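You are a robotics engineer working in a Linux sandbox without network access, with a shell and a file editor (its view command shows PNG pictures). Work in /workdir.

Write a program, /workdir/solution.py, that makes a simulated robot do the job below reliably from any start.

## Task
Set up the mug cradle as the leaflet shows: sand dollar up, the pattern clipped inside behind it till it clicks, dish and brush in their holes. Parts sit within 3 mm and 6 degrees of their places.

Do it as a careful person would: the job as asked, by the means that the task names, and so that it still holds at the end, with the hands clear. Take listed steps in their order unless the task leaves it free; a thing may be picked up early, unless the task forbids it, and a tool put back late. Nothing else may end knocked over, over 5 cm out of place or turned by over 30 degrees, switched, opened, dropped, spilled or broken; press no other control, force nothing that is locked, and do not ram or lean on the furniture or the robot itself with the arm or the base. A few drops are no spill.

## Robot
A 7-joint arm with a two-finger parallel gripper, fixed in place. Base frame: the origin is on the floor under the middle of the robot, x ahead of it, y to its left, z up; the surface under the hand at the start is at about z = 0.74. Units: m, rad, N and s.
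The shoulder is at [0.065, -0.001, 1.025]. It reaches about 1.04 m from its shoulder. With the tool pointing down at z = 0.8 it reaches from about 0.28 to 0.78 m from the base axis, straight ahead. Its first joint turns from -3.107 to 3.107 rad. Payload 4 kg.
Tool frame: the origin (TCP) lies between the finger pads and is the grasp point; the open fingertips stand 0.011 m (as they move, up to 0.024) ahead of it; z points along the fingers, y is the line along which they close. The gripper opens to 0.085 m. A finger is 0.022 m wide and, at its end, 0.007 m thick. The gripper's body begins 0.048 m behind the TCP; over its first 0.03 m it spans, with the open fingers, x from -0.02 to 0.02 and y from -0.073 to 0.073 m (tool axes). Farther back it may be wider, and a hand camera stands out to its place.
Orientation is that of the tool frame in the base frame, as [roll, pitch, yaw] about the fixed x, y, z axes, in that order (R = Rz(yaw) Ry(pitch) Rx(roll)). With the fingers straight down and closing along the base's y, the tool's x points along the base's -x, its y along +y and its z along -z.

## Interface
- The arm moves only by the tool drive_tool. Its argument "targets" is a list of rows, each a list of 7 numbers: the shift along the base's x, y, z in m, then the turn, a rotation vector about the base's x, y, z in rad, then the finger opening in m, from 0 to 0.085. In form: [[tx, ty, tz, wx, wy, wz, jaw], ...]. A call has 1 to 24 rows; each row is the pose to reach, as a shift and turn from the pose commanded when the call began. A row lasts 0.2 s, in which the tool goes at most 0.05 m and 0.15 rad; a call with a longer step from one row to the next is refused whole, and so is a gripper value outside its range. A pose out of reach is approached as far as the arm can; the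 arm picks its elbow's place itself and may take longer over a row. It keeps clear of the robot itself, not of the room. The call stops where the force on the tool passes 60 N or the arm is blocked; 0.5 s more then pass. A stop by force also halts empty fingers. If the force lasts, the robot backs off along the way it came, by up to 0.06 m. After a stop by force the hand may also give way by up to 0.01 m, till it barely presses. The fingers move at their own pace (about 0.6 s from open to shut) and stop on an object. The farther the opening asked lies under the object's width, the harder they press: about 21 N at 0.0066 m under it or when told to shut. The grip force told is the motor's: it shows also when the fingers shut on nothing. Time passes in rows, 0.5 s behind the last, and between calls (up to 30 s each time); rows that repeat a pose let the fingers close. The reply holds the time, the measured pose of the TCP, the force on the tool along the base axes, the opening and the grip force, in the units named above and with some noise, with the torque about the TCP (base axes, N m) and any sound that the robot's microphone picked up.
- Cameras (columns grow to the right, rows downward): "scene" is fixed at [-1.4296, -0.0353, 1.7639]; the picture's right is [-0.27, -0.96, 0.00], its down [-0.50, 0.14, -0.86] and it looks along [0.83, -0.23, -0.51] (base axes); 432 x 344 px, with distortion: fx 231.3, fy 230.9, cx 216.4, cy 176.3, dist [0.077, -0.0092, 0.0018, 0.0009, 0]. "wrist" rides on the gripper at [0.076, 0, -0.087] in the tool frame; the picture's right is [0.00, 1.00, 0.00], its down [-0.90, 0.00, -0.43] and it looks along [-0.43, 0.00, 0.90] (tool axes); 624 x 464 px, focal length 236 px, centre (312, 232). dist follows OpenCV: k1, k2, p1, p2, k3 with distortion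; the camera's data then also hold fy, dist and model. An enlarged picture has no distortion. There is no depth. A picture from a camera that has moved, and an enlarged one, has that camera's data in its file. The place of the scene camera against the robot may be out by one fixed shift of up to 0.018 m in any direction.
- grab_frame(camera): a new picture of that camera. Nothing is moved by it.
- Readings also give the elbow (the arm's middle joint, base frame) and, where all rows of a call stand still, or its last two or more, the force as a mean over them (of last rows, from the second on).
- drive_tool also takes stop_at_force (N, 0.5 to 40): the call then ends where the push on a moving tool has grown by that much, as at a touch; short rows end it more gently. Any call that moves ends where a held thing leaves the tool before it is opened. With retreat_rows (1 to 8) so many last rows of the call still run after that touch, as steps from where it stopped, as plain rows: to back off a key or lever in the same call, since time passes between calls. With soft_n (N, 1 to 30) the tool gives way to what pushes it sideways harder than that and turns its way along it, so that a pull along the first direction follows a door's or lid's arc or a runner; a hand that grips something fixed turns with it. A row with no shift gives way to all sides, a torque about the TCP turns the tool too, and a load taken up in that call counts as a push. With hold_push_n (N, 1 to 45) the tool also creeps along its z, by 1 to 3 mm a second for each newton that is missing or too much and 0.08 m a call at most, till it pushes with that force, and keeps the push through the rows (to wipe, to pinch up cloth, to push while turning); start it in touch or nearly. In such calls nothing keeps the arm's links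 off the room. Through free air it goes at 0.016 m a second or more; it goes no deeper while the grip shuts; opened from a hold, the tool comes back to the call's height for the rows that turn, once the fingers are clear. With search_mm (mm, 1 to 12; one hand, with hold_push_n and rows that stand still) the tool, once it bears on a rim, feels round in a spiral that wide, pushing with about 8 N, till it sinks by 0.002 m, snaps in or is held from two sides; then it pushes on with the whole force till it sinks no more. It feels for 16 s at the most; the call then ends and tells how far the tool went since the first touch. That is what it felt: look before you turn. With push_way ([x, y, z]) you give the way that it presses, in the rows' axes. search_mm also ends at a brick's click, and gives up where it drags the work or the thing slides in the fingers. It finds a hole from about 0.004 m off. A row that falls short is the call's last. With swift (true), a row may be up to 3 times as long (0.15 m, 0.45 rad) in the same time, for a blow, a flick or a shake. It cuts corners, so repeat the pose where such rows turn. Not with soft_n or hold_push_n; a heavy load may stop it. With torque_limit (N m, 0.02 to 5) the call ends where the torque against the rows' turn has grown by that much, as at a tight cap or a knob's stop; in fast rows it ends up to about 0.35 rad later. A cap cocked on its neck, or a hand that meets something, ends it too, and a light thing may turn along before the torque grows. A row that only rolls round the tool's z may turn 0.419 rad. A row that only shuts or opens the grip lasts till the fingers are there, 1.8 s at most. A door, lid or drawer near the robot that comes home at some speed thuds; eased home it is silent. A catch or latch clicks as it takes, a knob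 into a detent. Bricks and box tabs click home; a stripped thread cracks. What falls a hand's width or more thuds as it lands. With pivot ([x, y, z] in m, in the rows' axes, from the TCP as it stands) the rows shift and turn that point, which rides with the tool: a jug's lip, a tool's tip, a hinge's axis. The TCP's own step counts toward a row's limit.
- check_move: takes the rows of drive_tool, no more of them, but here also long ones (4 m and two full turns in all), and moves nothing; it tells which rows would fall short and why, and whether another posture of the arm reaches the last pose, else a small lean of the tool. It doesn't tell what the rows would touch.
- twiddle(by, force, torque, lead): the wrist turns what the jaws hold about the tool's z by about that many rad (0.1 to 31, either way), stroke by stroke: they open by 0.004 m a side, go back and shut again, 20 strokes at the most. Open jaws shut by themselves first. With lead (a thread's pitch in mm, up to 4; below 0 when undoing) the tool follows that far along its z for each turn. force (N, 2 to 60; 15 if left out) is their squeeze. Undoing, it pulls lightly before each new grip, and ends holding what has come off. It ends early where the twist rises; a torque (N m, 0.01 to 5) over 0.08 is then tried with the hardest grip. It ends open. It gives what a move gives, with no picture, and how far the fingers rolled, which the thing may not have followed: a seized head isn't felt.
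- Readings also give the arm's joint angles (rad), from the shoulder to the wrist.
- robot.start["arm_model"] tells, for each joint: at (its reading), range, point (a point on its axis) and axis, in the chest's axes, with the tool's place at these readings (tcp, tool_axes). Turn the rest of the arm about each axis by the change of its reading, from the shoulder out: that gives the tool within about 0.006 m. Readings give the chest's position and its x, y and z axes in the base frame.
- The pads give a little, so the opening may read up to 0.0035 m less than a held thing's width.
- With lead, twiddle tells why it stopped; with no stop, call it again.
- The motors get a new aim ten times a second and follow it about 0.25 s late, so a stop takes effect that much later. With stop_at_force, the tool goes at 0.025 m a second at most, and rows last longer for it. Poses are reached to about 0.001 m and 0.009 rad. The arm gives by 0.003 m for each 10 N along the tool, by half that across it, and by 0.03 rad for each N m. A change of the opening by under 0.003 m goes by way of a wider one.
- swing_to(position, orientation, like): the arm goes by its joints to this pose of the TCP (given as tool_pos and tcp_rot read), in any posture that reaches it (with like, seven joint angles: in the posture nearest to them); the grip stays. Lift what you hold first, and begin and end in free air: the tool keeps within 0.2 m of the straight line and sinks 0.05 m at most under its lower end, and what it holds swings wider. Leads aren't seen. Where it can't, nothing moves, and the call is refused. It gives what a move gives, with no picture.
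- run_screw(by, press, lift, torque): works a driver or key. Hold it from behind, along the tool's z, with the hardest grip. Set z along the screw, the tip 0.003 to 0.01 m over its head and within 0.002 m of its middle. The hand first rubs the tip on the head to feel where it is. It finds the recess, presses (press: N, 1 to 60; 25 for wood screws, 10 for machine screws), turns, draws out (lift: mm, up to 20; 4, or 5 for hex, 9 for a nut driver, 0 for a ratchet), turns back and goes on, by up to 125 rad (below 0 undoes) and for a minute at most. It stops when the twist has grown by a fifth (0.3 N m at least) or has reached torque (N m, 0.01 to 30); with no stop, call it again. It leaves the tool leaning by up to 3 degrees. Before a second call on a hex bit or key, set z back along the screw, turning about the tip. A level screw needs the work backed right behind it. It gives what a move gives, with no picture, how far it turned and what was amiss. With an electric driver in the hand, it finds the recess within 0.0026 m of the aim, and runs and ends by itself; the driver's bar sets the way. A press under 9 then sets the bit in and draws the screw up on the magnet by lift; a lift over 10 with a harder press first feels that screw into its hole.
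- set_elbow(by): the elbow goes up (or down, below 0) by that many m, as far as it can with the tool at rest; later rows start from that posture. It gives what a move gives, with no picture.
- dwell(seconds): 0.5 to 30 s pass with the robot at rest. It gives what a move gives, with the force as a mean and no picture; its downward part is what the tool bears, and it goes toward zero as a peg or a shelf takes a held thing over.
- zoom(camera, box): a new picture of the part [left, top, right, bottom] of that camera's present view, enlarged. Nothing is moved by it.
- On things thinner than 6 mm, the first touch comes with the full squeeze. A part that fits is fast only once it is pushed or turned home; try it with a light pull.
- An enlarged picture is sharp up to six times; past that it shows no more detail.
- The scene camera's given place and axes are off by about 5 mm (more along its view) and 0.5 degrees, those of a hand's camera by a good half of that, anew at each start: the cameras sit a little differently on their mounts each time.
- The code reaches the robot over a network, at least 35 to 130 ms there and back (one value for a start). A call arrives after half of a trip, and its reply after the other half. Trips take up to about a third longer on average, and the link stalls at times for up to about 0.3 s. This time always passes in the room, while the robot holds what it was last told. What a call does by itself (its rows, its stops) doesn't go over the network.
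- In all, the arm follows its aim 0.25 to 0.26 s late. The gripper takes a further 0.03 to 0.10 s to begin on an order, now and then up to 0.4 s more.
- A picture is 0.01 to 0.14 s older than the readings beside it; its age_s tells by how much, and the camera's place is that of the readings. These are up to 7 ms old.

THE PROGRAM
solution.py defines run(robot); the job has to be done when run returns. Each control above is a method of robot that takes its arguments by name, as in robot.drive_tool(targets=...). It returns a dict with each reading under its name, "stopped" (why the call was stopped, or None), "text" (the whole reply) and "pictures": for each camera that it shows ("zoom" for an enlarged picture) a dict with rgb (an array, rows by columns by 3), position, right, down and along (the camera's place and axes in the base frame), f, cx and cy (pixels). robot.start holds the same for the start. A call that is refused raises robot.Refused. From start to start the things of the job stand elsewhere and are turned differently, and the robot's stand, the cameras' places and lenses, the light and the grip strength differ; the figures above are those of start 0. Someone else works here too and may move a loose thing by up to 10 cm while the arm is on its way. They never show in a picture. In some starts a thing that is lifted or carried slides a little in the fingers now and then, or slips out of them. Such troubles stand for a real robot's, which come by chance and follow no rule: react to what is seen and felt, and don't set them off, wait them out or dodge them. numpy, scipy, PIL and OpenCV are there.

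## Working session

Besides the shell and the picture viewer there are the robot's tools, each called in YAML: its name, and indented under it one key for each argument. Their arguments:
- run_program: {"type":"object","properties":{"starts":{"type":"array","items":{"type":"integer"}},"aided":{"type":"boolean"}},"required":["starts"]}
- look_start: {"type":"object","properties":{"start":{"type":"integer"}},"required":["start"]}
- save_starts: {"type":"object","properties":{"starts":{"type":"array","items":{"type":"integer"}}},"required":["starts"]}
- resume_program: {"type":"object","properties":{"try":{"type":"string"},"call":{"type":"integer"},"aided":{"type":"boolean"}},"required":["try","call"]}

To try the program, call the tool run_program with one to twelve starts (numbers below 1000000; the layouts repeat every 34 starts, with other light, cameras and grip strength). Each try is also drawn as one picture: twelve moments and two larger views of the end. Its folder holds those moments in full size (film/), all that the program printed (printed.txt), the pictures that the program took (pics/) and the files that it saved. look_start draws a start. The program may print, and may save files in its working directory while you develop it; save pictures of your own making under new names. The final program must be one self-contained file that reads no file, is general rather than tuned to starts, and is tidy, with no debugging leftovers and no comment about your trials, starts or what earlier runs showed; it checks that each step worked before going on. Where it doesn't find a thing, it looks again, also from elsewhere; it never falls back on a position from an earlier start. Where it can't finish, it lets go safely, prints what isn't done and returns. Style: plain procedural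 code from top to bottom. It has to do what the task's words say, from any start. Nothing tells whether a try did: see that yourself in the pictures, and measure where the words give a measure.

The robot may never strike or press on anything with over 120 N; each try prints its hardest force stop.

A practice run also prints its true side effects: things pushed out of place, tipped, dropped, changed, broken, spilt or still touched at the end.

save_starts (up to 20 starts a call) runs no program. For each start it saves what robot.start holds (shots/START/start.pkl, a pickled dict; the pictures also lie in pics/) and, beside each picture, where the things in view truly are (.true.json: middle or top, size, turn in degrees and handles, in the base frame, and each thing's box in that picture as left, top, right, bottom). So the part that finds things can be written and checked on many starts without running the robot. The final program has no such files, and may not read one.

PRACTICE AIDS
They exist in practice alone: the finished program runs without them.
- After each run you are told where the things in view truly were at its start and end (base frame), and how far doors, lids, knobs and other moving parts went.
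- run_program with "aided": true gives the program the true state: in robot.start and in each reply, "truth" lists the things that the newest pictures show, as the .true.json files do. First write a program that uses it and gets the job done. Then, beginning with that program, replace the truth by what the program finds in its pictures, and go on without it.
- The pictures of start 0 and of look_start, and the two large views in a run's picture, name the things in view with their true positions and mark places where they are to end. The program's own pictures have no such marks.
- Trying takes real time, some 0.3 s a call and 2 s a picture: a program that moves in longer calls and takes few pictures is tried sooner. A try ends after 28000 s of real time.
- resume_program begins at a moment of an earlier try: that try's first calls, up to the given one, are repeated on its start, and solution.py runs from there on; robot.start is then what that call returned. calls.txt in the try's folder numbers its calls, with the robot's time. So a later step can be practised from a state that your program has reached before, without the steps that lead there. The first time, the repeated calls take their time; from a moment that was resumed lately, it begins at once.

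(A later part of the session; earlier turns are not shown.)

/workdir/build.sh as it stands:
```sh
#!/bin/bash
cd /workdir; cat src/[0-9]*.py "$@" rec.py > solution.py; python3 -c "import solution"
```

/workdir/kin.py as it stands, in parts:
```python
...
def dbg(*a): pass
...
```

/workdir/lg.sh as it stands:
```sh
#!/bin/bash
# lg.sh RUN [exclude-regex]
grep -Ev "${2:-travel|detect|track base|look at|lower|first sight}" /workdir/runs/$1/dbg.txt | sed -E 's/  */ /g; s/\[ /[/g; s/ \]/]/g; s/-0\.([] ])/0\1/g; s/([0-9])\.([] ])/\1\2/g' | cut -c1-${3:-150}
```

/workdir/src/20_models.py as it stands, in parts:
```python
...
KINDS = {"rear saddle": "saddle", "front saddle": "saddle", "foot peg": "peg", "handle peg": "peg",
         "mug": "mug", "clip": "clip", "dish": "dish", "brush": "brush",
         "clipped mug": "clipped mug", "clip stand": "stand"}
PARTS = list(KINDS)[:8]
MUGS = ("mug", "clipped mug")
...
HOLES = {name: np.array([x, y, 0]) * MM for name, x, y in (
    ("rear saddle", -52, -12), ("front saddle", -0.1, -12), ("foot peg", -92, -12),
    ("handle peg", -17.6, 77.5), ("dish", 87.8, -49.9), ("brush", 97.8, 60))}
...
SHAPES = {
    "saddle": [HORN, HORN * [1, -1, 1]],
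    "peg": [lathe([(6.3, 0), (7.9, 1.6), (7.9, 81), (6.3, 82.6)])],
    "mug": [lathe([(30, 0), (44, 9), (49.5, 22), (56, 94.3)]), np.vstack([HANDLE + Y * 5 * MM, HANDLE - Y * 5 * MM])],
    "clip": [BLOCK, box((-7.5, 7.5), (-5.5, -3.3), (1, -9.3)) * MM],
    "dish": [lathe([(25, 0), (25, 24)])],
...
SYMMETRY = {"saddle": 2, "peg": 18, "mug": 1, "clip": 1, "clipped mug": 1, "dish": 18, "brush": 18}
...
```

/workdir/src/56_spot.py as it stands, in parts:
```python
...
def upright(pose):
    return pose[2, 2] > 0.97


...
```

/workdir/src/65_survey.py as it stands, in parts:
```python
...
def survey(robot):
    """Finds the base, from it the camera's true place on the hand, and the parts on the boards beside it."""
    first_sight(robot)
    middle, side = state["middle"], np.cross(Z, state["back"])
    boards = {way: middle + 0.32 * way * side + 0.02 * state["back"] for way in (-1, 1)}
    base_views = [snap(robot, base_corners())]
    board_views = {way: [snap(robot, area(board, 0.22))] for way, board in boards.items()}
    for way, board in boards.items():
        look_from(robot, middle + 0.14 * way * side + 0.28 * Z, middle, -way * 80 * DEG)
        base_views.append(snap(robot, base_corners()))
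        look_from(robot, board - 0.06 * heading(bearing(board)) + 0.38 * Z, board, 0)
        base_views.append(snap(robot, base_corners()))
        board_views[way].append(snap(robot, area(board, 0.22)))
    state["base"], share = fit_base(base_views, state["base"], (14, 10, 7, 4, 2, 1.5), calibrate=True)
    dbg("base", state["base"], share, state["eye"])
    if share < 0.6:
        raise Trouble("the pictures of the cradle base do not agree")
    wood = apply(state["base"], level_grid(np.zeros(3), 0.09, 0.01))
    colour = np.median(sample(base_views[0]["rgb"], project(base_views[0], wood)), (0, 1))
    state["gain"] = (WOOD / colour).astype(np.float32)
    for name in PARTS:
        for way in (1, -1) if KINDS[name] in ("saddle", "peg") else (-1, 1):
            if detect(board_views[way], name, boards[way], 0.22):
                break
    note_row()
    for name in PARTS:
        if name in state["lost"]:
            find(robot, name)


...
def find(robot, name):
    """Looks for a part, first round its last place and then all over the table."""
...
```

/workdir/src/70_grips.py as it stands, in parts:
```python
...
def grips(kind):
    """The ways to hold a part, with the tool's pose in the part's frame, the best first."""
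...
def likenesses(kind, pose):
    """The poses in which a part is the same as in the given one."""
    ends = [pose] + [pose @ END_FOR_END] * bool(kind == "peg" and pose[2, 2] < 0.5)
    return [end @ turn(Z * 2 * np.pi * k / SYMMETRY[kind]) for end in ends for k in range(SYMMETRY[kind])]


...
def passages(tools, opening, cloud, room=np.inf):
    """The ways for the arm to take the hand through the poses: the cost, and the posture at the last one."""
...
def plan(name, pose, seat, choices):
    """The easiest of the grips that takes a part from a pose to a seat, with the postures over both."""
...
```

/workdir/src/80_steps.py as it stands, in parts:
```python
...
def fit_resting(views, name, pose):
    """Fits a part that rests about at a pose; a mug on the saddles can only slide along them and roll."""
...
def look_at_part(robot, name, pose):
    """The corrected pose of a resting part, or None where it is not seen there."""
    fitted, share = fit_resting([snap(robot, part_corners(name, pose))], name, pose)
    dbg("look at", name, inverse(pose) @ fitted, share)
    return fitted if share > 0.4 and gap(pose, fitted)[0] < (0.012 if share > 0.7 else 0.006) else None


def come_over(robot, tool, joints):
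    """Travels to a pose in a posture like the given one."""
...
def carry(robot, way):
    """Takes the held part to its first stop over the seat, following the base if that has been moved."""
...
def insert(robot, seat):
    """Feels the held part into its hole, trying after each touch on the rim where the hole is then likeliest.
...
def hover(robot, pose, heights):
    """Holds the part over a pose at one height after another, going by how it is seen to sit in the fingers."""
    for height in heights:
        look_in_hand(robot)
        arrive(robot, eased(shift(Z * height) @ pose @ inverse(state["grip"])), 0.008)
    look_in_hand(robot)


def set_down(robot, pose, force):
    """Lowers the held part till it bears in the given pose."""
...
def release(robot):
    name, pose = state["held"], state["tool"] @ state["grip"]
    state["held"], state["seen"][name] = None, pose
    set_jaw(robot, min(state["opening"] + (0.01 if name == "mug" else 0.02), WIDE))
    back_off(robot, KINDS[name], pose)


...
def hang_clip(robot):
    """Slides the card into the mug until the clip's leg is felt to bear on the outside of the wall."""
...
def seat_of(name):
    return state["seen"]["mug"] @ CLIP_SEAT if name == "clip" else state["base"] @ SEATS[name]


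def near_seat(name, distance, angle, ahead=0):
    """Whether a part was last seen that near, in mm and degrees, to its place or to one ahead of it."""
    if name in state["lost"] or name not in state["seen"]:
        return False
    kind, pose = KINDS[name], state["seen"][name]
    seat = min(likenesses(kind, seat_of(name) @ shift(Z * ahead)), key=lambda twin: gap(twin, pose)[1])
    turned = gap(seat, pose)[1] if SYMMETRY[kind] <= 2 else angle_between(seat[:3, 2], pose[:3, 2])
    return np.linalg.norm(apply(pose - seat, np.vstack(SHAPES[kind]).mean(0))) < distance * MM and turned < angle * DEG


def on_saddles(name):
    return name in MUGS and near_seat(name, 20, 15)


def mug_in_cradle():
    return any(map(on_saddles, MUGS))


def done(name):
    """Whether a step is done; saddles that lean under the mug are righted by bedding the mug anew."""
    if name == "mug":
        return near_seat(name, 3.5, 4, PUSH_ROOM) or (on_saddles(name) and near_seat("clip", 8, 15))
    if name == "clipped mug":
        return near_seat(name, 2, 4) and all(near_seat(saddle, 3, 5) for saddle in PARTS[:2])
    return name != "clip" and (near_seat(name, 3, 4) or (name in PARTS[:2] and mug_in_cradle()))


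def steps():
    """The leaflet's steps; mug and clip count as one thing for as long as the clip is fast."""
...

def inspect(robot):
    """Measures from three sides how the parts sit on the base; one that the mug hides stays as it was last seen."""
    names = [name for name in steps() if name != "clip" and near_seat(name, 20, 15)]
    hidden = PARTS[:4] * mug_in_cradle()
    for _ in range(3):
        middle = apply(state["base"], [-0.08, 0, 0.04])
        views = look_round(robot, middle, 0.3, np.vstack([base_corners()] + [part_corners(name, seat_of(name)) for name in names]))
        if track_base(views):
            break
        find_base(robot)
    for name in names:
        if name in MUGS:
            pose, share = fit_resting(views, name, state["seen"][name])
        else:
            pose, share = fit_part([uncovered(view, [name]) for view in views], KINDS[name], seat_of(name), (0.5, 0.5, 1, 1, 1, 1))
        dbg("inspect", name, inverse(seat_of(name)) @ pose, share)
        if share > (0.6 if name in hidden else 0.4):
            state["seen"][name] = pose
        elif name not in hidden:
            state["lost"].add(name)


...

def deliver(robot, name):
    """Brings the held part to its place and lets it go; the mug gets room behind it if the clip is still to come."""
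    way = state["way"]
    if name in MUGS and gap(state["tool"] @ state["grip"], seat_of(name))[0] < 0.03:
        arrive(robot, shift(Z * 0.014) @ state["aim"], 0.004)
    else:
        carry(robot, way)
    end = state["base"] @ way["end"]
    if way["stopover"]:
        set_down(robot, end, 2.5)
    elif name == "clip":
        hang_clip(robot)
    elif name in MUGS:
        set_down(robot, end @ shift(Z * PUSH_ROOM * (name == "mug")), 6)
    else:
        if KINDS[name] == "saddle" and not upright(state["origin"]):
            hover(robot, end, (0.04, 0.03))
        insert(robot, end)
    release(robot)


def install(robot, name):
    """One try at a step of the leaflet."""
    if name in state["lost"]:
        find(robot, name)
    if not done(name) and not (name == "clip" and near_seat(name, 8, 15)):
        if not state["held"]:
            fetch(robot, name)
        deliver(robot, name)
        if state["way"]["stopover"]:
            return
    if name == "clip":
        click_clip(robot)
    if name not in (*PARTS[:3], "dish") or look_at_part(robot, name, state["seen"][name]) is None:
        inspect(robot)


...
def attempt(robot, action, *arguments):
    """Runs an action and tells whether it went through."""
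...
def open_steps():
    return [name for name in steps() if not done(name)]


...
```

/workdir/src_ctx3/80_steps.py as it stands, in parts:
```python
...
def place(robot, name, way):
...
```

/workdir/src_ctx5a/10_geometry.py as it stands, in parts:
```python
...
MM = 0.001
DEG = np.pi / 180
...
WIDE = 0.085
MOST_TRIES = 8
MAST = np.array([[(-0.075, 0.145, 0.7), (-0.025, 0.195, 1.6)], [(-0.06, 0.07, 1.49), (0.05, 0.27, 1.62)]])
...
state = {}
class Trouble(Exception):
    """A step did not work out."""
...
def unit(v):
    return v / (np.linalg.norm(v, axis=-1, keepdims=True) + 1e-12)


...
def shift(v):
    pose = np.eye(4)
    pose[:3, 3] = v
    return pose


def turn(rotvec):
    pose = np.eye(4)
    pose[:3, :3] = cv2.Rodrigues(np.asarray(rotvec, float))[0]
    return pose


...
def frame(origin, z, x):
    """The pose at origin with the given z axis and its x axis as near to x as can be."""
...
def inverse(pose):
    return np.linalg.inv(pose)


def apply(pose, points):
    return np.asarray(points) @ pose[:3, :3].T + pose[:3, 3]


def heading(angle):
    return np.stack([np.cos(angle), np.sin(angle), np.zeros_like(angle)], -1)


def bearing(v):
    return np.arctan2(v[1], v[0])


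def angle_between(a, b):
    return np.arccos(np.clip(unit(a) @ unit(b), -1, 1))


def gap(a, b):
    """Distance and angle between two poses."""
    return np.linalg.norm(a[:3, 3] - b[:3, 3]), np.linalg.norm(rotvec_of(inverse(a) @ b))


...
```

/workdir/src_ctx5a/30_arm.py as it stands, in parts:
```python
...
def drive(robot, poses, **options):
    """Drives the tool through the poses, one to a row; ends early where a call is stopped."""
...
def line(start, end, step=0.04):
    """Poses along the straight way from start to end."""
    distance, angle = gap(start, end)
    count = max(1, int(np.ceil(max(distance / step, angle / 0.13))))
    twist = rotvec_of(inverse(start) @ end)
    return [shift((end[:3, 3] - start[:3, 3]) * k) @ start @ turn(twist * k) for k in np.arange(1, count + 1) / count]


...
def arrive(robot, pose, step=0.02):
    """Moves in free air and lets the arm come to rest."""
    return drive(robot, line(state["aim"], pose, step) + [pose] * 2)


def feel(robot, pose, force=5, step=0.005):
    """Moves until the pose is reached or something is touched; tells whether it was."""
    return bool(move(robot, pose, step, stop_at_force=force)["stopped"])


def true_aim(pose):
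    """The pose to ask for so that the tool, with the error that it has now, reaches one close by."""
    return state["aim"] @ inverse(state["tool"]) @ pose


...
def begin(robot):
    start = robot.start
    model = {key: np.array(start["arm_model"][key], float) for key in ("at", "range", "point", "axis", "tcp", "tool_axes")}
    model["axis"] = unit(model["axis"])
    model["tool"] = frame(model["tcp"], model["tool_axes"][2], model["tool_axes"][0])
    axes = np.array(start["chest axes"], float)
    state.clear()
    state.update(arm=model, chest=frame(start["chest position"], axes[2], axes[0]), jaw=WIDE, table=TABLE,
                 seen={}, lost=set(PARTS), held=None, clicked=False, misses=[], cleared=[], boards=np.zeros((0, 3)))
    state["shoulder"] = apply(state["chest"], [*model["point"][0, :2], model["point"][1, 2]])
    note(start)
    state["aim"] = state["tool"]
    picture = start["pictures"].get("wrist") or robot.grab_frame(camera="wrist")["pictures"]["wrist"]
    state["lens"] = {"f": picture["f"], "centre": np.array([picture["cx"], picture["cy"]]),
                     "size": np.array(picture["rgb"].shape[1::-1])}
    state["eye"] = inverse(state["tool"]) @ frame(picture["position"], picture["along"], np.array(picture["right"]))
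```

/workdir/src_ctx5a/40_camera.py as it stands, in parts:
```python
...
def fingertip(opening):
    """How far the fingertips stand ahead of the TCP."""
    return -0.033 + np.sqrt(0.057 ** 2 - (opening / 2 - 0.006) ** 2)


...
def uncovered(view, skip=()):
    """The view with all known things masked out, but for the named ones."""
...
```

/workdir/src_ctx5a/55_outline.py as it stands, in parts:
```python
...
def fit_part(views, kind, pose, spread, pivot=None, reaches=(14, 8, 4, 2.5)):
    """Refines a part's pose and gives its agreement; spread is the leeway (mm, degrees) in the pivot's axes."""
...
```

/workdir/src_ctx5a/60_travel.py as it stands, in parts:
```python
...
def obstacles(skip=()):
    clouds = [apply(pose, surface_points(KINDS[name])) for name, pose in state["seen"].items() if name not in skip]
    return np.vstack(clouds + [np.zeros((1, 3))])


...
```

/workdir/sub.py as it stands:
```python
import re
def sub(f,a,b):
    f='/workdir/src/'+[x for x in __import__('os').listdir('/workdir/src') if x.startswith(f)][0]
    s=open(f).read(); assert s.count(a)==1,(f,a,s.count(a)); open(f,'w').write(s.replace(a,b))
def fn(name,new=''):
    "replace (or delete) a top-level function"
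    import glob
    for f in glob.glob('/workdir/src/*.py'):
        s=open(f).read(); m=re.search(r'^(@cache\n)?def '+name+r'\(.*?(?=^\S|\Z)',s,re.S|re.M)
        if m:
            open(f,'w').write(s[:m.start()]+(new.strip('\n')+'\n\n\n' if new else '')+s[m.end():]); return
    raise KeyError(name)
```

```bash
cd /workdir && cat > e.py <<'E'
from sub import *
sub('65','''    for name in PARTS:
        if name in state["lost"]:
            find(robot, name)
''','')
fn('near_seat','''
def nearest_seat(name, pose):
    return min(likenesses(KINDS[name], seat_of(name)), key=lambda twin: gap(twin, pose)[1])


def near_seat(name, distance, angle):
    """Whether a part was last seen that near, in mm and degrees, to its place."""
    if name in state["lost"] or name not in state["seen"]:
        return False
    kind, pose = KINDS[name], state["seen"][name]
    seat = nearest_seat(name, pose)
    turned = gap(seat, pose)[1] if SYMMETRY[kind] <= 2 else angle_between(seat[:3, 2], pose[:3, 2])
    return np.linalg.norm(apply(pose - seat, np.vstack(SHAPES[kind]).mean(0))) < distance * MM and turned < angle * DEG
''')
fn('done','''
def done(name):
    """Whether a step is done, at first with a margin; saddles that lean under the mug are righted by bedding it anew."""
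    distance, angle = (2, 3.7) if state["tries"][name] < 3 else (2.9, 5.5)
    if name == "mug":
        return near_seat(name, distance + 0.6, angle) or (on_saddles(name) and near_seat("clip", 8, 15))
    if name == "clipped mug":
        return near_seat(name, distance - 0.2, angle) and all(near_seat(saddle, distance + 0.4, angle) for saddle in PARTS[:2])
    return name != "clip" and (near_seat(name, distance, angle) or (name in PARTS[:2] and mug_in_cradle()))
''')
sub('80','''def inspect(robot):''','''def fit_in_hole(views, name):
    """Fits a part that stands in its hole, where it has room to lean."""
    kind, seat = KINDS[name], seat_of(name)
    views = [uncovered(view, [name]) for view in views]
    leans = {"saddle": (0 * Y, Y, -Y), "peg": (0 * Y, X, -X, Y, -Y)}.get(kind, [0 * Y])
    spread = (0.5, 0.5, 1, *(1 + np.ptp(leans, axis=0)))
    return max((fit_part(views, kind, seat @ turn(lean * 5 * DEG), spread, seat) for lean in leans), key=lambda fit: fit[1])


def inspect(robot):''')
sub('80','''        if name in MUGS:
            pose, share = fit_resting(views, name, state["seen"][name])
        else:
            pose, share = fit_part([uncovered(view, [name]) for view in views], KINDS[name], seat_of(name), (0.5, 0.5, 1, 1, 1, 1))
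''','''        pose, share = fit_resting(views, name, state["seen"][name]) if name in MUGS else fit_in_hole(views, name)
''')
fn('deliver','''
def straighten(robot, name):
    """Rights a held part that leans in its hole."""
    seat = nearest_seat(name, state["origin"])
    feel(robot, true_aim(seat @ inverse(state["grip"])), 6, 0.002)
    state["grip"] = inverse(state["tool"]) @ seat


def deliver(robot, name):
    """Brings the held part to its place."""
    way = state["way"]
    distance = gap(state["tool"] @ state["grip"], seat_of(name))[0]
    if name in HOLES and distance < 2.5 * MM:
        return straighten(robot, name)
    if name in MUGS and distance < 0.03:
        arrive(robot, shift(Z * 0.014) @ state["aim"], 0.004)
    else:
        carry(robot, way)
    end = state["base"] @ way["end"]
    if way["stopover"]:
        set_down(robot, end, 2.5)
    elif name == "clip":
        hang_clip(robot)
    elif name in MUGS:
        set_down(robot, end, 6)
    else:
        if KINDS[name] == "saddle" and not upright(state["origin"]):
            hover(robot, end, (0.04, 0.03))
        insert(robot, end)
''')
sub('80','''        deliver(robot, name)
''','''        deliver(robot, name)
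        release(robot)
''')
fn('run','''
def next_step():
    """The first open step, passing over those that are nearly right and have had all their tries."""
    names = [name for name in open_steps() if state["tries"][name] < MOST_TRIES or not near_seat(name, 6, 10)]
    name = state["held"] or next(iter(names), None)
    return name if name and state["tries"][name] < MOST_TRIES else None


def run(robot):
    begin(robot)
    if any(attempt(robot, survey) for _ in range(3)):
        for name in sorted(state["lost"]):
            attempt(robot, find, name)
        while name := next_step():
            state["tries"][name] += 1
            if not attempt(robot, install, name) and state["held"] and state["tries"][name] % 2 == 0:
                attempt(robot, put_back)
    attempt(robot, let_go)
    print(f"Not done: {', '.join(open_steps())}." if open_steps() else "The cradle is set up.")
''')
sub('30','''seen={}, lost=set(PARTS), held=None, clicked=False, misses=[], cleared=[], boards=np.zeros((0, 3)))''',
 '''seen={}, lost=set(PARTS), held=None, clicked=False, tries=dict.fromkeys(KINDS, 0),
                 misses=[], cleared=[], boards=np.zeros((0, 3)))''')
sub('10','MOST_TRIES = 8','MOST_TRIES = 10')
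E
python3 e.py; ./build.sh; cat kin.py; cat drop.py
```

```text
# offline planning test over the layouts
from dev import *
def dbg(*a): pass
import dev; dev.dbg=dbg
REL={}
for s in map(int,sys.argv[1:]) if sys.argv[1:] else range(34):
    start(s); t=truth(s)
    if 'cradle base' not in t: print(s,'no base'); continue
    b=t['cradle base'][0]; B=shift([*b['centre'][:2],0.76])@turn(Z*b['yaw']*DEG); state.update(base=B,middle=B[:3,3],back=heading(bearing(B[:3,3])))
    L={k:[tpose(k,x) for x in t.get(n,[])] for k,n in NAMES.items()}
    for n in PARTS:
        if L[KINDS[n]]: state['seen'][n]=L[KINDS[n]].pop(0)
    if 'clip' in state['seen']:
        c=state['seen']['clip']; state['seen']['clip']=c@turn(X*(-5.7 if c[2,3]>0.83 else 2)*DEG); note_clip_stand()
    note_row(); out=[]; t0=time.time()
    state['joints']=postures(frame(B[:3,3]+Z*0.25,-Z,state['back']))[0]
    for n in PARTS:
        if n in state['seen']:
            try:
                state['cleared']=[state['seen']['mug'][:3,3]] if n=='mug' else []; w=choose_way(n,seat_of(n)); state['joints']=w['end joints']
                out.append(f"{w['cost']:.1f}/{np.degrees(angle_between(w['grip'].pose[:3,2],-Z))*np.sign(w['grip'].pose[2,0]+1e-6):.0f}{'S' if w['stopover'] else ''}{'F' if min(w['start joints'][5],w['end joints'][5])<0 else ''}"+(f"(q4 {min(w['start joints'][3],w['end joints'][3]):.1f})" if min(w['start joints'][3],w['end joints'][3])<0.5 else ''))
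            except Trouble: out.append('XXX')
        else: out.append('?')
        state['seen'][n]=seat_of(n)
        if n=='clip': out.append(f"p{plan(n,seat_of(n),seat_of(n),pushes())['cost']:.1f}")
    print(s,' '.join(f'{o:9}' for o in out),f'{time.time()-t0:.0f}s',flush=True)

# practice harness: lets parts go in mid carry
DROP=['foot peg','handle peg']; LAST=4
_drive=drive; _steps=steps; _rng=[None]
def drive(robot,poses,**o):
    import traceback
    n=state['held']
    if n in DROP and traceback.extract_stack()[-2].name=='travel':
        if _rng[0] is None: _rng[0]=np.random.default_rng(int(abs(state['eye'][0,3])*1e9))
        DROP.remove(n); poses=poses[:24]; k=max(1,int(len(poses)*_rng[0].uniform(0.15,0.75))); aim=state['aim']; poses=poses[:k+4]
        rows=[np.r_[p[:3,3]-aim[:3,3],rotvec_of(p@inverse(aim)),0 if i<k else state['opening']+0.006].tolist() for i,p in enumerate(poses)]
        r=note(robot.drive_tool(targets=rows)); state['aim']=poses[-1]; dbg('DROP',n,state['tool'])
        check_hold({**r,'opening':0})
    return _drive(robot,poses,**o)
def steps(): return _steps()[:LAST]
```

```bash
cd /workdir && python3 - <<'E'
s=open('kin.py').read()
s=s.replace("    print(s,' '.join","""    state['lost']=set(); state['clicked']=True; steps()
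    for n,ax in (('foot peg',-Y*7),('handle peg',-X*7),('brush',X*12),('brush',-Y*12)):
        state['seen'][n]=seat_of(n)@turn(ax*DEG); out.append('L%.1f'%plan(n,state['seen'][n],seat_of(n),grips(KINDS[n]))['cost']); state['seen'][n]=seat_of(n)
    print(s,' '.join""").replace("{o:9}","{o:6}")
open('kin.py','w').write(s)
E
nproc; for a in "0 1 4" "8 11 13" "20 22 26" "27 28 33"; do python3 kin.py $a & done; wait
```

```text
2
0 1.0/0  0.8/0  0.3/-15 0.3/-15 1.2/40 ?      p2.0   0.7/0  ?      Linf   L4.1   L0.6   L0.7   19s
8 0.9/0(q4 0.4) 0.5/0  0.4/-15 0.4/-15 1.3/45 2.3/50 p0.7   0.6/0  0.4/0  L5.4   L5.0   L0.5   L0.5   24s
27 0.6/0  0.5/0  ?      ?      3.6/60 4.0/64(q4 0.4) p1.7   0.6/0  0.4/0  L10.9  L4.8   L0.5   L0.5   28s
1 0.6/0  0.6/0  ?      ?      1.0/35 1.8/30 p0.2   0.6/-15 0.3/0  L5.5   L8.1   L0.4   L0.4   18s
20 1.4/15(q4 0.4) 0.8/15 0.3/-15 0.5/-15 3.9/65(q4 0.5) 4.5/68(q4 0.4) p1.9   0.7/0  0.4/15 L8.4   L5.0   L0.5   L0.6   38s
28 0.6/0  0.6/0  0.3/-15 0.4/-15 2.8/60 3.8/68(q4 0.4) p1.6   0.6/0  0.4/0  L11.3  L4.6   L0.4   L0.4   31s
22 3.4/-15(q4 0.4) 1.0/0  0.4/-15 0.5/-15 1.2/35 1.7/30 p0.2   0.5/0  0.3/0  L5.9   Linf   L0.3   L0.4   22s
11 2.5/0(q4 0.5) 1.2/0  0.3/-15 0.5/-15 2.7/55 4.4/64F p1.1   0.7/0  0.4/0  Linf   L5.4   L0.4   L0.4   36s
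4 2.3/15(q4 0.4) 1.0/-15 0.7/-15 0.4/-15 1.0/40 2.3/30 p1.0   0.7/0  0.3/0  Linf   L4.1   L0.4   L0.5   24s
33 0.6/0  0.6/0  0.3/-15 0.3/-15 1.5/-45 3.7/-60 p1.0   0.5/0  0.3/0  Linf   L4.2   L0.5   L0.6   16s
13 1.3/0  0.7/0  0.4/-15 0.5/-15 1.1/40 2.2/40 p0.4   0.6/0  0.5/0  L5.5   L9.1   L0.4   L0.6   17s
26 2.6/-15(q4 0.4) 0.7/0  0.4/-15 0.5/-15 2.1/45 4.0/64F p0.8   0.6/0  0.4/0  L5.5   L6.0   L0.5   L0.5   19s
```

```bash
cd /workdir && cat > e.py <<'E'
from sub import *
fn('straighten','''
def straighten(robot, name):
    """Pushes a peg that leans in its hole upright with the side of the shut fingers."""
    lean = unit(state["seen"][name][:3, 2] * [1, 1, 0])
    tip, ways = apply(seat_of(name), Z * 0.072) + lean * 0.0185, []
    for slant in (0, -0.4, 0.4):
        for flip in (1, -1):
            end = frame(tip, np.cross(Z, lean) * slant - Z, flip * lean) @ shift(-Z * fingertip(0))
            tools = [shift(way) @ end for way in (0, lean * 0.018, lean * 0.018 + Z * 0.07)]
            ways += [(cost, joints, tools) for cost, joints in passages(tools, 0, obstacles([name]))]
    if not ways:
        raise Trouble(f"the {name} is out of the fingertips' reach")
    cost, joints, (end, beside, over) = min(ways, key=lambda way: way[0])
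    dbg("PLAN straighten", cost, lean)
    state["jaw"] = 0
    come_over(robot, over, joints)
    arrive(robot, beside, 0.012)
    feel(robot, true_aim(end), 4, 0.002)
    drive(robot, line(state["aim"], beside, 0.005) + line(beside, over, 0.02))
''')
sub('80','''    distance = gap(state["tool"] @ state["grip"], seat_of(name))[0]
    if name in HOLES and distance < 2.5 * MM:
        return straighten(robot, name)
    if name in MUGS and distance < 0.03:
''','''    if name in MUGS and gap(state["tool"] @ state["grip"], seat_of(name))[0] < 0.03:
''')
sub('80','''        deliver(robot, name)
        release(robot)
''','''        deliver(robot, name)
''')
sub('80','''        insert(robot, end)
''','''        insert(robot, end)
    release(robot)
''')
sub('80','Brings the held part to its place."""','Brings the held part to its place and lets it go."""')
sub('80','''    if not done(name) and not (name == "clip" and near_seat(name, 8, 15)):
''','''    if KINDS[name] == "peg" and mug_in_cradle() and near_seat(name, 8, 15):
        straighten(robot, name)
    elif not done(name) and not (name == "clip" and near_seat(name, 8, 15)):
''')
sub('80','''    if name not in (*PARTS[:3], "dish") or look_at_part(robot, name, state["seen"][name]) is None:
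''','''    glance = name == "dish" or (name in PARTS[:3] and not near_seat("handle peg", 8, 15))
    if not glance or look_at_part(robot, name, state["seen"][name]) is None:
''')
sub('80','''    return name != "clip" and (near_seat(name, distance, angle) or (name in PARTS[:2] and mug_in_cradle()))
''','''    if name in PARTS[:4] and mug_in_cradle() and (KINDS[name] == "saddle" or not done("clipped mug")):
        return True
    return name != "clip" and near_seat(name, distance, angle)
''')
sub('80','''    """Whether a step is done, at first with a margin; saddles that lean under the mug are righted by bedding it anew."""
''','''    """Whether a step is done, in its first tries with a margin.

    Saddles that lean under the mug are righted by bedding it anew; pegs that it has pushed over wait for that.
    """
''')
E
python3 e.py; ./build.sh; python3 - <<'E'
s=open('/workdir/kin.py').read()
s=s.replace("out.append('L%.1f'%plan(n,state['seen'][n],seat_of(n),grips(KINDS[n]))['cost']);","out.append(st(n));").replace(",('brush',X*12),('brush',-Y*12))",")")
s=s.replace("REL={}","""def st(n):
    got=[]; dev.dbg=lambda *a: got.append(a[1])
    try: straighten(None,n)
    except Exception: pass
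    dev.dbg=dbg
    return 'L%.1f'%got[0] if got else 'LXXX'""")
open('/workdir/kin.py','w').write(s)
E
for a in "0 4 11" "22 33 28"; do python3 kin.py $a & done | awk '{print $1,$(NF-2),$(NF-1)}'; wait
```

```text
22 L2.0 L0.4
0 L1.9 L0.4
33 L2.0 L0.4
4 LXXX L0.4
28 L1.9 L0.4
11 L1.9 L0.4
```

```bash
cd /workdir && cat > e.py <<'E'
from sub import *
sub('80','for slant in (0, -0.4, 0.4):','for slant in (0, 0.1, 0.2, 0.4):')
sub('80','np.cross(Z, lean) * slant - Z','heading(bearing(tip - state["shoulder"])) * slant - Z')
E
python3 e.py; ./build.sh; python3 kin.py 4 16| awk '{print $1,$(NF-2),$(NF-1)}'
```

```text
4 LXXX L0.4
16 L2.0 L0.4
```

run_program:
  starts: [32,28,22,1,2,5,6,30,31]
  aided: true

```text
start 32: the program ran to its end; ended at 895 s after 468 calls; force stops 0; side effects: none; picture: runs/039_start32/film.png
truly, at the start (base frame, m): cradle base middle [0.352, 0.451, 0.75], turned -45.0 degrees; notched saddle middle [0.043, 0.69, 0.779], turned -31.0 degrees; red peg middle [0.127, 0.569, 0.787], turned -31.0 degrees; notched saddle middle [0.094, 0.659, 0.779], turned -31.0 degrees; red peg middle [0.189, 0.671, 0.787], turned -31.0 degrees; frosted glass mug middle [0.536, 0.29, 0.805], turned -25.0 degrees; paint dish middle [0.498, 0.182, 0.77], turned -45.0 degrees; chubby blue brush middle [0.566, 0.122, 0.821], turned -45.0 degrees; pattern clip middle [0.691, 0.269, 0.816], turned -45.0 degrees; mug board middle [0.562, 0.246, 0.789], turned -45.0 degrees
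truly, at the end (base frame, m): cradle base middle [0.352, 0.451, 0.75], turned -45.0 degrees; notched saddle middle [0.344, 0.443, 0.783], turned -45.0 degrees; red peg middle [0.395, 0.519, 0.791], turned -36.0 degrees; notched saddle middle [0.307, 0.48, 0.783], turned -45.0 degrees; red peg middle [0.279, 0.508, 0.791], turned -16.0 degrees; frosted glass mug middle [0.332, 0.483, 0.837], turned -135.0 degrees; paint dish middle [0.379, 0.354, 0.762], turned -150.0 degrees; chubby blue brush middle [0.331, 0.559, 0.766], turned 120.0 degrees; pattern clip middle [0.331, 0.455, 0.889], turned -135.0 degrees; leaflet middle [0.57, 0.676, 0.873], turned -43.0 degrees; cradle parts board middle [0.102, 0.654, 0.749], turned -31.0 degrees; mug board middle [0.562, 0.246, 0.789], turned -45.0 degrees
Trouble: the handle peg is out of the fingertips' reach.
Trouble: the handle peg is out of the fingertips' reach.
Trouble: the brush slipped out of the fingers.
Trouble: the brush is not where it was.
Trouble: the brush is not where it was.
Trouble: the brush is not where it was.
Trouble: the brush is not where it was.
Trouble: the brush is not where it was.
Trouble: the brush is not where it was.
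Trouble: the brush is not where it was.
Trouble: the brush is not where it was.
Not done: brush.

start 28: the program ran to its end; ended at 510 s after 286 calls; force stops 0; side effects: none; picture: runs/039_start28/film.png
truly, at the start (base frame, m): cradle base middle [0.447, 0.361, 0.75], turned 48.0 degrees; notched saddle middle [0.111, 0.66, 0.779], turned -36.0 degrees; red peg middle [0.186, 0.533, 0.787], turned -36.0 degrees; notched saddle middle [0.16, 0.625, 0.779], turned -36.0 degrees; red peg middle [0.256, 0.63, 0.787], turned -36.0 degrees; frosted glass mug middle [0.624, 0.233, 0.805], turned -137.0 degrees; paint dish middle [0.564, 0.099, 0.77], turned -43.0 degrees; chubby blue brush middle [0.634, 0.042, 0.821], turned -43.0 degrees; pattern clip middle [0.753, 0.193, 0.816], turned -43.0 degrees; cradle parts board middle [0.168, 0.619, 0.749], turned -36.0 degrees
truly, at the end (base frame, m): cradle base middle [0.447, 0.361, 0.75], turned 48.0 degrees; notched saddle middle [0.456, 0.352, 0.783], turned -132.0 degrees; red peg middle [0.395, 0.284, 0.791], turned -48.0 degrees; notched saddle middle [0.421, 0.314, 0.783], turned -132.0 degrees; red peg middle [0.377, 0.399, 0.791], turned -99.0 degrees; frosted glass mug middle [0.417, 0.34, 0.837], turned -42.0 degrees; paint dish middle [0.542, 0.393, 0.762], turned -77.0 degrees; chubby blue brush middle [0.468, 0.473, 0.825], turned 45.0 degrees; pattern clip middle [0.445, 0.34, 0.889], turned -42.0 degrees; mug board middle [0.626, 0.165, 0.789], turned -43.0 degrees
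Trouble: the dish is not where it was.
The cradle is set up.

start 22: the program ran to its end; ended at 478 s after 281 calls; force stops 0; side effects: none; picture: runs/039_start22/film.png
truly, at the start (base frame, m): cradle base middle [0.31, 0.47, 0.75], turned -46.0 degrees; notched saddle middle [-0.009, 0.751, 0.779], turned -38.0 degrees; red peg middle [0.06, 0.62, 0.787], turned -38.0 degrees; notched saddle middle [0.038, 0.714, 0.779], turned -38.0 degrees; red peg middle [0.134, 0.714, 0.787], turned -38.0 degrees; frosted glass mug middle [0.497, 0.315, 0.805], turned -28.0 degrees; paint dish middle [0.452, 0.21, 0.77], turned -48.0 degrees; chubby blue brush middle [0.516, 0.146, 0.821], turned -48.0 degrees; pattern clip middle [0.649, 0.285, 0.816], turned -48.0 degrees; cradle parts board middle [0.046, 0.708, 0.749], turned -38.0 degrees
truly, at the end (base frame, m): cradle base middle [0.31, 0.47, 0.75], turned -46.0 degrees; notched saddle middle [0.302, 0.462, 0.783], turned 134.0 degrees; red peg middle [0.354, 0.536, 0.791], turned -64.0 degrees; notched saddle middle [0.266, 0.499, 0.783], turned -46.0 degrees; red peg middle [0.238, 0.527, 0.791], turned -64.0 degrees; frosted glass mug middle [0.291, 0.502, 0.837], turned -136.0 degrees; paint dish middle [0.335, 0.372, 0.762], turned -154.0 degrees; chubby blue brush middle [0.422, 0.442, 0.825], turned -34.0 degrees; pattern clip middle [0.29, 0.474, 0.889], turned -136.0 degrees; cradle parts board middle [0.045, 0.708, 0.749], turned -38.0 degrees
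Trouble: the handle peg is out of the fingertips' reach.
Trouble: the handle peg is out of the fingertips' reach.
The cradle is set up.

start 1: the program ran to its end; ended at 406 s after 229 calls; force stops 0; side effects: none; picture: runs/039_start1/film.png
truly, at the start (base frame, m): cradle base middle [0.468, 0.07, 0.75], turned -90.0 degrees; notched saddle middle [0.459, 0.465, 0.779], turned -99.0 degrees; notched saddle middle [0.45, 0.405, 0.779], turned -99.0 degrees; frosted glass mug middle [0.461, -0.181, 0.805], turned -70.0 degrees; paint dish middle [0.358, -0.23, 0.77], turned -90.0 degrees; chubby blue brush middle [0.363, -0.32, 0.821], turned -90.0 degrees; pattern clip middle [0.555, -0.305, 0.816], turned -90.0 degrees; mug board middle [0.448, -0.23, 0.789], turned -90.0 degrees; leaflet middle [0.743, 0.046, 0.873], turned -88.0 degrees
truly, at the end (base frame, m): cradle base middle [0.468, 0.07, 0.75], turned -90.0 degrees; notched saddle middle [0.456, 0.122, 0.783], turned -90.0 degrees; red peg middle [0.545, 0.087, 0.791], turned -108.0 degrees; notched saddle middle [0.456, 0.07, 0.783], turned -90.0 degrees; red peg middle [0.456, 0.162, 0.791], turned -89.0 degrees; frosted glass mug middle [0.476, 0.107, 0.837], turned -180.0 degrees; paint dish middle [0.418, -0.018, 0.762], turned 179.0 degrees; chubby blue brush middle [0.527, -0.028, 0.825], turned -79.0 degrees; pattern clip middle [0.456, 0.087, 0.889], turned -180.0 degrees; cradle parts board middle [0.449, 0.395, 0.749], turned -99.0 degrees
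Trouble: the handle peg is out of the fingertips' reach.
Trouble: the handle peg is out of the fingertips' reach.
The cradle is set up.

start 2: the program ran to its end; ended at 519 s after 290 calls; force stops 0; side effects: none; picture: runs/039_start2/film.png
truly, at the start (base frame, m): cradle base middle [0.443, 0.082, 0.75], turned -93.0 degrees; notched saddle middle [0.478, 0.469, 0.779], turned -89.0 degrees; red peg middle [0.421, 0.332, 0.787], turned -89.0 degrees; notched saddle middle [0.479, 0.409, 0.779], turned -89.0 degrees; red peg middle [0.541, 0.335, 0.787], turned -89.0 degrees; frosted glass mug middle [0.504, -0.169, 0.805], turned -64.0 degrees; paint dish middle [0.407, -0.229, 0.77], turned -84.0 degrees; chubby blue brush middle [0.422, -0.318, 0.821], turned -84.0 degrees; pattern clip middle [0.612, -0.282, 0.816], turned -84.0 degrees; cradle parts board middle [0.48, 0.399, 0.749], turned -89.0 degrees
truly, at the end (base frame, m): cradle base middle [0.443, 0.082, 0.75], turned -93.0 degrees; notched saddle middle [0.431, 0.082, 0.783], turned -93.0 degrees; red peg middle [0.435, 0.174, 0.791], turned -141.0 degrees; notched saddle middle [0.433, 0.134, 0.783], turned 87.0 degrees; red peg middle [0.521, 0.097, 0.791], turned -101.0 degrees; frosted glass mug middle [0.453, 0.117, 0.837], turned 178.0 degrees; paint dish middle [0.389, -0.004, 0.762], turned 164.0 degrees; chubby blue brush middle [0.498, -0.018, 0.825], turned -77.0 degrees; pattern clip middle [0.432, 0.098, 0.889], turned 177.0 degrees; cradle parts board middle [0.48, 0.399, 0.749], turned -89.0 degrees
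truly, parts that move: brown carton back bottom flap turns from 90 (shut) to 0 (open) degrees: 0 at the start, 0 to 0 on the way, 0 at the end
Trouble: the rear saddle slipped out of the fingers.
Trouble: the handle peg is out of the fingertips' reach.
Trouble: the handle peg is out of the fingertips' reach.
The cradle is set up.

start 5: the program ran to its end; ended at 498 s after 295 calls; force stops 0; side effects: none; picture: runs/039_start5/film.png
truly, at the start (base frame, m): cradle base middle [0.419, 0.391, 0.75], turned -35.0 degrees; notched saddle middle [0.117, 0.628, 0.779], turned -39.0 degrees; notched saddle middle [0.164, 0.59, 0.779], turned -39.0 degrees; red peg middle [0.26, 0.59, 0.787], turned -39.0 degrees; frosted glass mug middle [0.599, 0.201, 0.805], turned -25.0 degrees; paint dish middle [0.561, 0.093, 0.77], turned -45.0 degrees; chubby blue brush middle [0.628, 0.033, 0.821], turned -45.0 degrees; pattern clip middle [0.753, 0.18, 0.816], turned -45.0 degrees; leaflet middle [0.617, 0.576, 0.873], turned -45.0 degrees; mug board middle [0.624, 0.157, 0.789], turned -45.0 degrees
truly, at the end (base frame, m): cradle base middle [0.419, 0.391, 0.75], turned -35.0 degrees; notched saddle middle [0.412, 0.381, 0.783], turned -35.0 degrees; red peg middle [0.449, 0.464, 0.791], turned -74.0 degrees; notched saddle middle [0.37, 0.411, 0.783], turned -35.0 degrees; red peg middle [0.337, 0.433, 0.791], turned -34.0 degrees; frosted glass mug middle [0.394, 0.419, 0.837], turned -125.0 degrees; paint dish middle [0.462, 0.3, 0.762], turned -140.0 degrees; chubby blue brush middle [0.534, 0.383, 0.825], turned -20.0 degrees; pattern clip middle [0.398, 0.391, 0.889], turned -125.0 degrees; cradle parts board middle [0.172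, 0.584, 0.749], turned -39.0 degrees
The cradle is set up.

start 6: the program ran to its end; ended at 530 s after 311 calls; force stops 0; side effects: none; picture: runs/039_start6/film.png
truly, at the start (base frame, m): cradle base middle [0.387, 0.416, 0.75], turned -45.0 degrees; notched saddle middle [0.111, 0.666, 0.779], turned -52.0 degrees; red peg middle [0.147, 0.522, 0.787], turned -52.0 degrees; notched saddle middle [0.148, 0.619, 0.779], turned -52.0 degrees; red peg middle [0.242, 0.596, 0.787], turned -52.0 degrees; frosted glass mug middle [0.549, 0.231, 0.805], turned -25.0 degrees; paint dish middle [0.51, 0.124, 0.77], turned -45.0 degrees; chubby blue brush middle [0.577, 0.063, 0.821], turned -45.0 degrees; pattern clip middle [0.703, 0.209, 0.816], turned -45.0 degrees; mug board middle [0.574, 0.187, 0.789], turned -45.0 degrees; cradle parts board middle [0.154, 0.611, 0.749], turned -52.0 degrees
truly, at the end (base frame, m): cradle base middle [0.387, 0.416, 0.75], turned -45.0 degrees; notched saddle middle [0.379, 0.408, 0.783], turned -45.0 degrees; red peg middle [0.43, 0.484, 0.791], turned -77.0 degrees; notched saddle middle [0.342, 0.444, 0.783], turned -45.0 degrees; red peg middle [0.314, 0.472, 0.791], turned -78.0 degrees; frosted glass mug middle [0.368, 0.448, 0.837], turned -135.0 degrees; paint dish middle [0.414, 0.318, 0.762], turned -150.0 degrees; chubby blue brush middle [0.5, 0.388, 0.825], turned -31.0 degrees; pattern clip middle [0.367, 0.42, 0.889], turned -135.0 degrees; cradle parts board middle [0.154, 0.611, 0.749], turned -52.0 degrees
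Trouble: the handle peg is out of the fingertips' reach.
Trouble: the handle peg is out of the fingertips' reach.
The cradle is set up.

start 30: the program ran to its end; ended at 430 s after 231 calls; force stops 0; side effects: none; picture: runs/039_start30/film.png
truly, at the start (base frame, m): cradle base middle [0.317, 0.416, 0.75], turned -45.0 degrees; notched saddle middle [0.034, 0.67, 0.779], turned -49.0 degrees; notched saddle middle [0.073, 0.625, 0.779], turned -49.0 degrees; red peg middle [0.168, 0.608, 0.787], turned -49.0 degrees; frosted glass mug middle [0.492, 0.242, 0.805], turned -28.0 degrees; paint dish middle [0.448, 0.137, 0.77], turned -48.0 degrees; chubby blue brush middle [0.512, 0.073, 0.821], turned -48.0 degrees; pattern clip middle [0.645, 0.213, 0.816], turned -48.0 degrees; mug board middle [0.515, 0.197, 0.789], turned -48.0 degrees
truly, at the end (base frame, m): cradle base middle [0.317, 0.416, 0.75], turned -45.0 degrees; notched saddle middle [0.309, 0.407, 0.783], turned -45.0 degrees; red peg middle [0.36, 0.483, 0.791], turned -74.0 degrees; notched saddle middle [0.272, 0.444, 0.783], turned -45.0 degrees; red peg middle [0.243, 0.472, 0.791], turned -54.0 degrees; frosted glass mug middle [0.297, 0.448, 0.837], turned -135.0 degrees; paint dish middle [0.343, 0.318, 0.762], turned -153.0 degrees; chubby blue brush middle [0.428, 0.389, 0.825], turned -33.0 degrees; pattern clip middle [0.296, 0.42, 0.889], turned -135.0 degrees; cradle parts board middle [0.08, 0.617, 0.749], turned -49.0 degrees
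The cradle is set up.

start 31: the program ran to its end; ended at 499 s after 282 calls; force stops 0; side effects: none; picture: runs/039_start31/film.png
truly, at the start (base frame, m): cradle base middle [0.303, 0.351, 0.75], turned -42.0 degrees; notched saddle middle [0.114, 0.712, 0.779], turned -58.0 degrees; red peg middle [0.134, 0.565, 0.787], turned -58.0 degrees; notched saddle middle [0.146, 0.66, 0.779], turned -58.0 degrees; red peg middle [0.236, 0.628, 0.787], turned -58.0 degrees; frosted glass mug middle [0.55, 0.244, 0.805], turned -31.0 degrees; paint dish middle [0.502, 0.141, 0.77], turned -51.0 degrees; chubby blue brush middle [0.562, 0.075, 0.821], turned -51.0 degrees; pattern clip middle [0.702, 0.208, 0.816], turned -51.0 degrees; cradle parts board middle [0.151, 0.652, 0.749], turned -58.0 degrees
truly, at the end (base frame, m): cradle base middle [0.303, 0.351, 0.75], turned -42.0 degrees; notched saddle middle [0.256, 0.376, 0.783], turned 138.0 degrees; red peg middle [0.341, 0.42, 0.791], turned -100.0 degrees; notched saddle middle [0.295, 0.342, 0.783], turned -42.0 degrees; red peg middle [0.226, 0.403, 0.791], turned -76.0 degrees; frosted glass mug middle [0.281, 0.381, 0.837], turned -132.0 degrees; paint dish middle [0.334, 0.255, 0.762], turned -135.0 degrees; chubby blue brush middle [0.415, 0.331, 0.825], turned -33.0 degrees; pattern clip middle [0.282, 0.353, 0.889], turned -132.0 degrees; cradle parts board middle [0.151, 0.652, 0.749], turned -58.0 degrees
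Trouble: the handle peg is out of the fingertips' reach.
Trouble: the handle peg is out of the fingertips' reach.
The cradle is set up.
```

```bash
cd /workdir && python3 sm.py 039 | sed -E 's/<c[0-9]+ v[0-9]+ (handle peg is out|brush is not)[^>]*>/!/g'; grep "inspect handle" runs/039_start{1,22,5}/dbg.txt | sed -E 's/  */ /g; s/.dbg.txt//' | cut -c10-; ./lg.sh 039_start32 "travel" 130 | sed -n '/brush slipped/,$p' | head -14
```

```text
039_start1 rs2 fs2 fp2 hp2 m c p ! ! d2 b2 Fmax 4@120
      st0 pt0 st0 pt0 mug(-37.0,8.0)t83 dt0 bt0 clip(-17.0,-12.0)t83
039_start2 rs <c29 v13 rear saddle slipped out of> rs^ rs2 fs2 fp2 hp2 m c p ! ! d2 b2 Fmax 4@179
      st0 pt0 st0 pt0 mug(-35.5,8.2)t83 dt0 bt0 clip(-15.4,-11.8)t83
039_start22 rs2 fs2 fp3 hp7 m c p cm ! ! d3 b2 Fmax 4@219
      st0 pt0 st0 pt0 mug(-36.2,8.6)t83 dt0 bt0 clip(-16.8,-11.6)t83
039_start28 rs2 fs2 fp2 hp2 m c p cm d <c229 v67 dish is not where it was> d2 b2 Fmax 4@212
      st0 pt0 st0 pt0 mug(-35.7,8.2)t83 dt0 bt0 clip(-16.9,-12.6)t83
039_start30 rs2 fs2 fp2 hp2 m c p d2 b2 Fmax 4@120
      st0 pt0 st0 pt0 mug(-36.8,8.5)t83 dt0 bt0 clip(-17.7,-12.0)t83
039_start31 rs2 fs2 fp2 hp3 m c p ! ! d2 b2 b7 Fmax 4@124
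      st0 pt0 st0 pt0 mug(-36.4,7.6)t83 dt0 bt0 clip(-16.9,-12.6)t83
039_start32 rs2 fs2 fp2 hp2 m m c p cm ! ! d2 b <c266 v78 brush slipped out of the f> b^ ! ! ! ! ! ! ! ! Fmax 4@145
      st0 pt0 st0 pt0 mug(-36.8,8.5)t83 dt0 bt90 clip(-17.7,-12.0)t83
039_start5 rs2 fs2 fp2 hp4 m c p cm cm d3 b2 Fmax 4@225
      st0 pt0 st0 pt0 mug(-36.5,8.6)t83 dt0 bt0 clip(-17.2,-12.0)t83
039_start6 rs2 fs2 fp2 hp2 m c p cm <c202 v59    ! ['heard: pop']> p cm ! ! d2 b2 Fmax 5@195
      st0 pt0 st0 pt0 mug(-36.1,9.2)t83 dt0 bt0 clip(-17.0,-11.3)t83
start1:[c97 v26] inspect handle peg [-0.8 -0.8 1.1] [ 0.1 0.3 -0.1] 0.8929
start1:[c130 v38] inspect handle peg [-0.3 -0.3 -0. ] [3.1 2. 0.2] 0.9643
start1:[c180 v54] inspect handle peg [-0.2 -0.2 -0. ] [ 2.8 2.1 -0. ] 0.9375
start1:[c228 v66] inspect handle peg [-0. -0. -0.] [ 2.7 2.2 -0. ] 0.9667
start22:[c117 v26] inspect handle peg [ 1. -0.2 -0.7] [-0.1 -0.2 0. ] 0.9773
start22:[c150 v38] inspect handle peg [0.1 0.2 0. ] [ 2.7 2.1 -0. ] 0.8182
start22:[c204 v54] inspect handle peg [0.1 0.3 0.3] [ 0.6 0.5 -0. ] 0.7742
start22:[c229 v62] inspect handle peg [0.2 0.2 0. ] [ 2.4 2.4 -0. ] 0.7317
start22:[c280 v74] inspect handle peg [0. 0. 0.] [ 2.5 2.2 -0. ] 0.8286
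start5:[c103 v26] inspect handle peg [ 0.7 -0.1 -0.1] [-0.1 0.1 0.1] 0.9801
start5:[c137 v38] inspect handle peg [ 0.2 -0.3 -0. ] [ 3.9 -2.2 -0.2] 0.75
start5:[c190 v54] inspect handle peg [ 0.1 -0.1 0.2] [0.3 0.9 0. ] 0.75
start5:[c216 v62] inspect handle peg [ 0.2 -0.2 -0. ] [ 3.5 -2.4 -0.2] 0.75
start5:[c242 v70] inspect handle peg [ 0.2 -0.2 0. ] [-0.3 0.6 0. ] 0.75
start5:[c294 v82] inspect handle peg [ 0.1 -0.2 0. ] [-0.2 0.4 0. ] 0.7907
[c266 v78] TROUBLE the brush slipped out of the fingers
[c274 v81] detect brush [495.3 402.1 766.5] [90.4 0 -81.5] 0.8032
[c280 v84] detect brush [495.8 402.1 765.6] [89.7 0 -81.3] 0.7129
[c280 v84] PLAN brush True 11.38 [0 -22.3 50.6] [-180 75 -90] [0.88 0.64 -0.02 1.63 0.29 0.69 -0.95] [1.31 1.01 0 0.92 0.45 1.3 -0
[c283 v85] look at brush [-0.1 0 -1.3] [0 0.1 0] 0.8771
[c286 v86] look at brush [0.2 0 -0.3] [0 0 0] 0.8321
[c288 v86] gripped 0.0117 [-0.17 0.12 0.11]
[c295 v86] set down [1.56 -0.29 0.75] [-0.2 0.7 -0.2]
[c304 v89] TROUBLE the brush is not where it was
[c311 v92] detect brush [394.1 595.9 765.2] [90.7 0 -60.1] 0.7413
[c318 v95] TROUBLE the brush is not where it was
[c337 v104] detect brush [394.3 595.7 766.3] [91.6 0 -60.3] 0.7694
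[c342 v106] ! ['out of reach, approached as far as the arm can: row 1']
[c345 v107] TROUBLE the brush is not where it was
```

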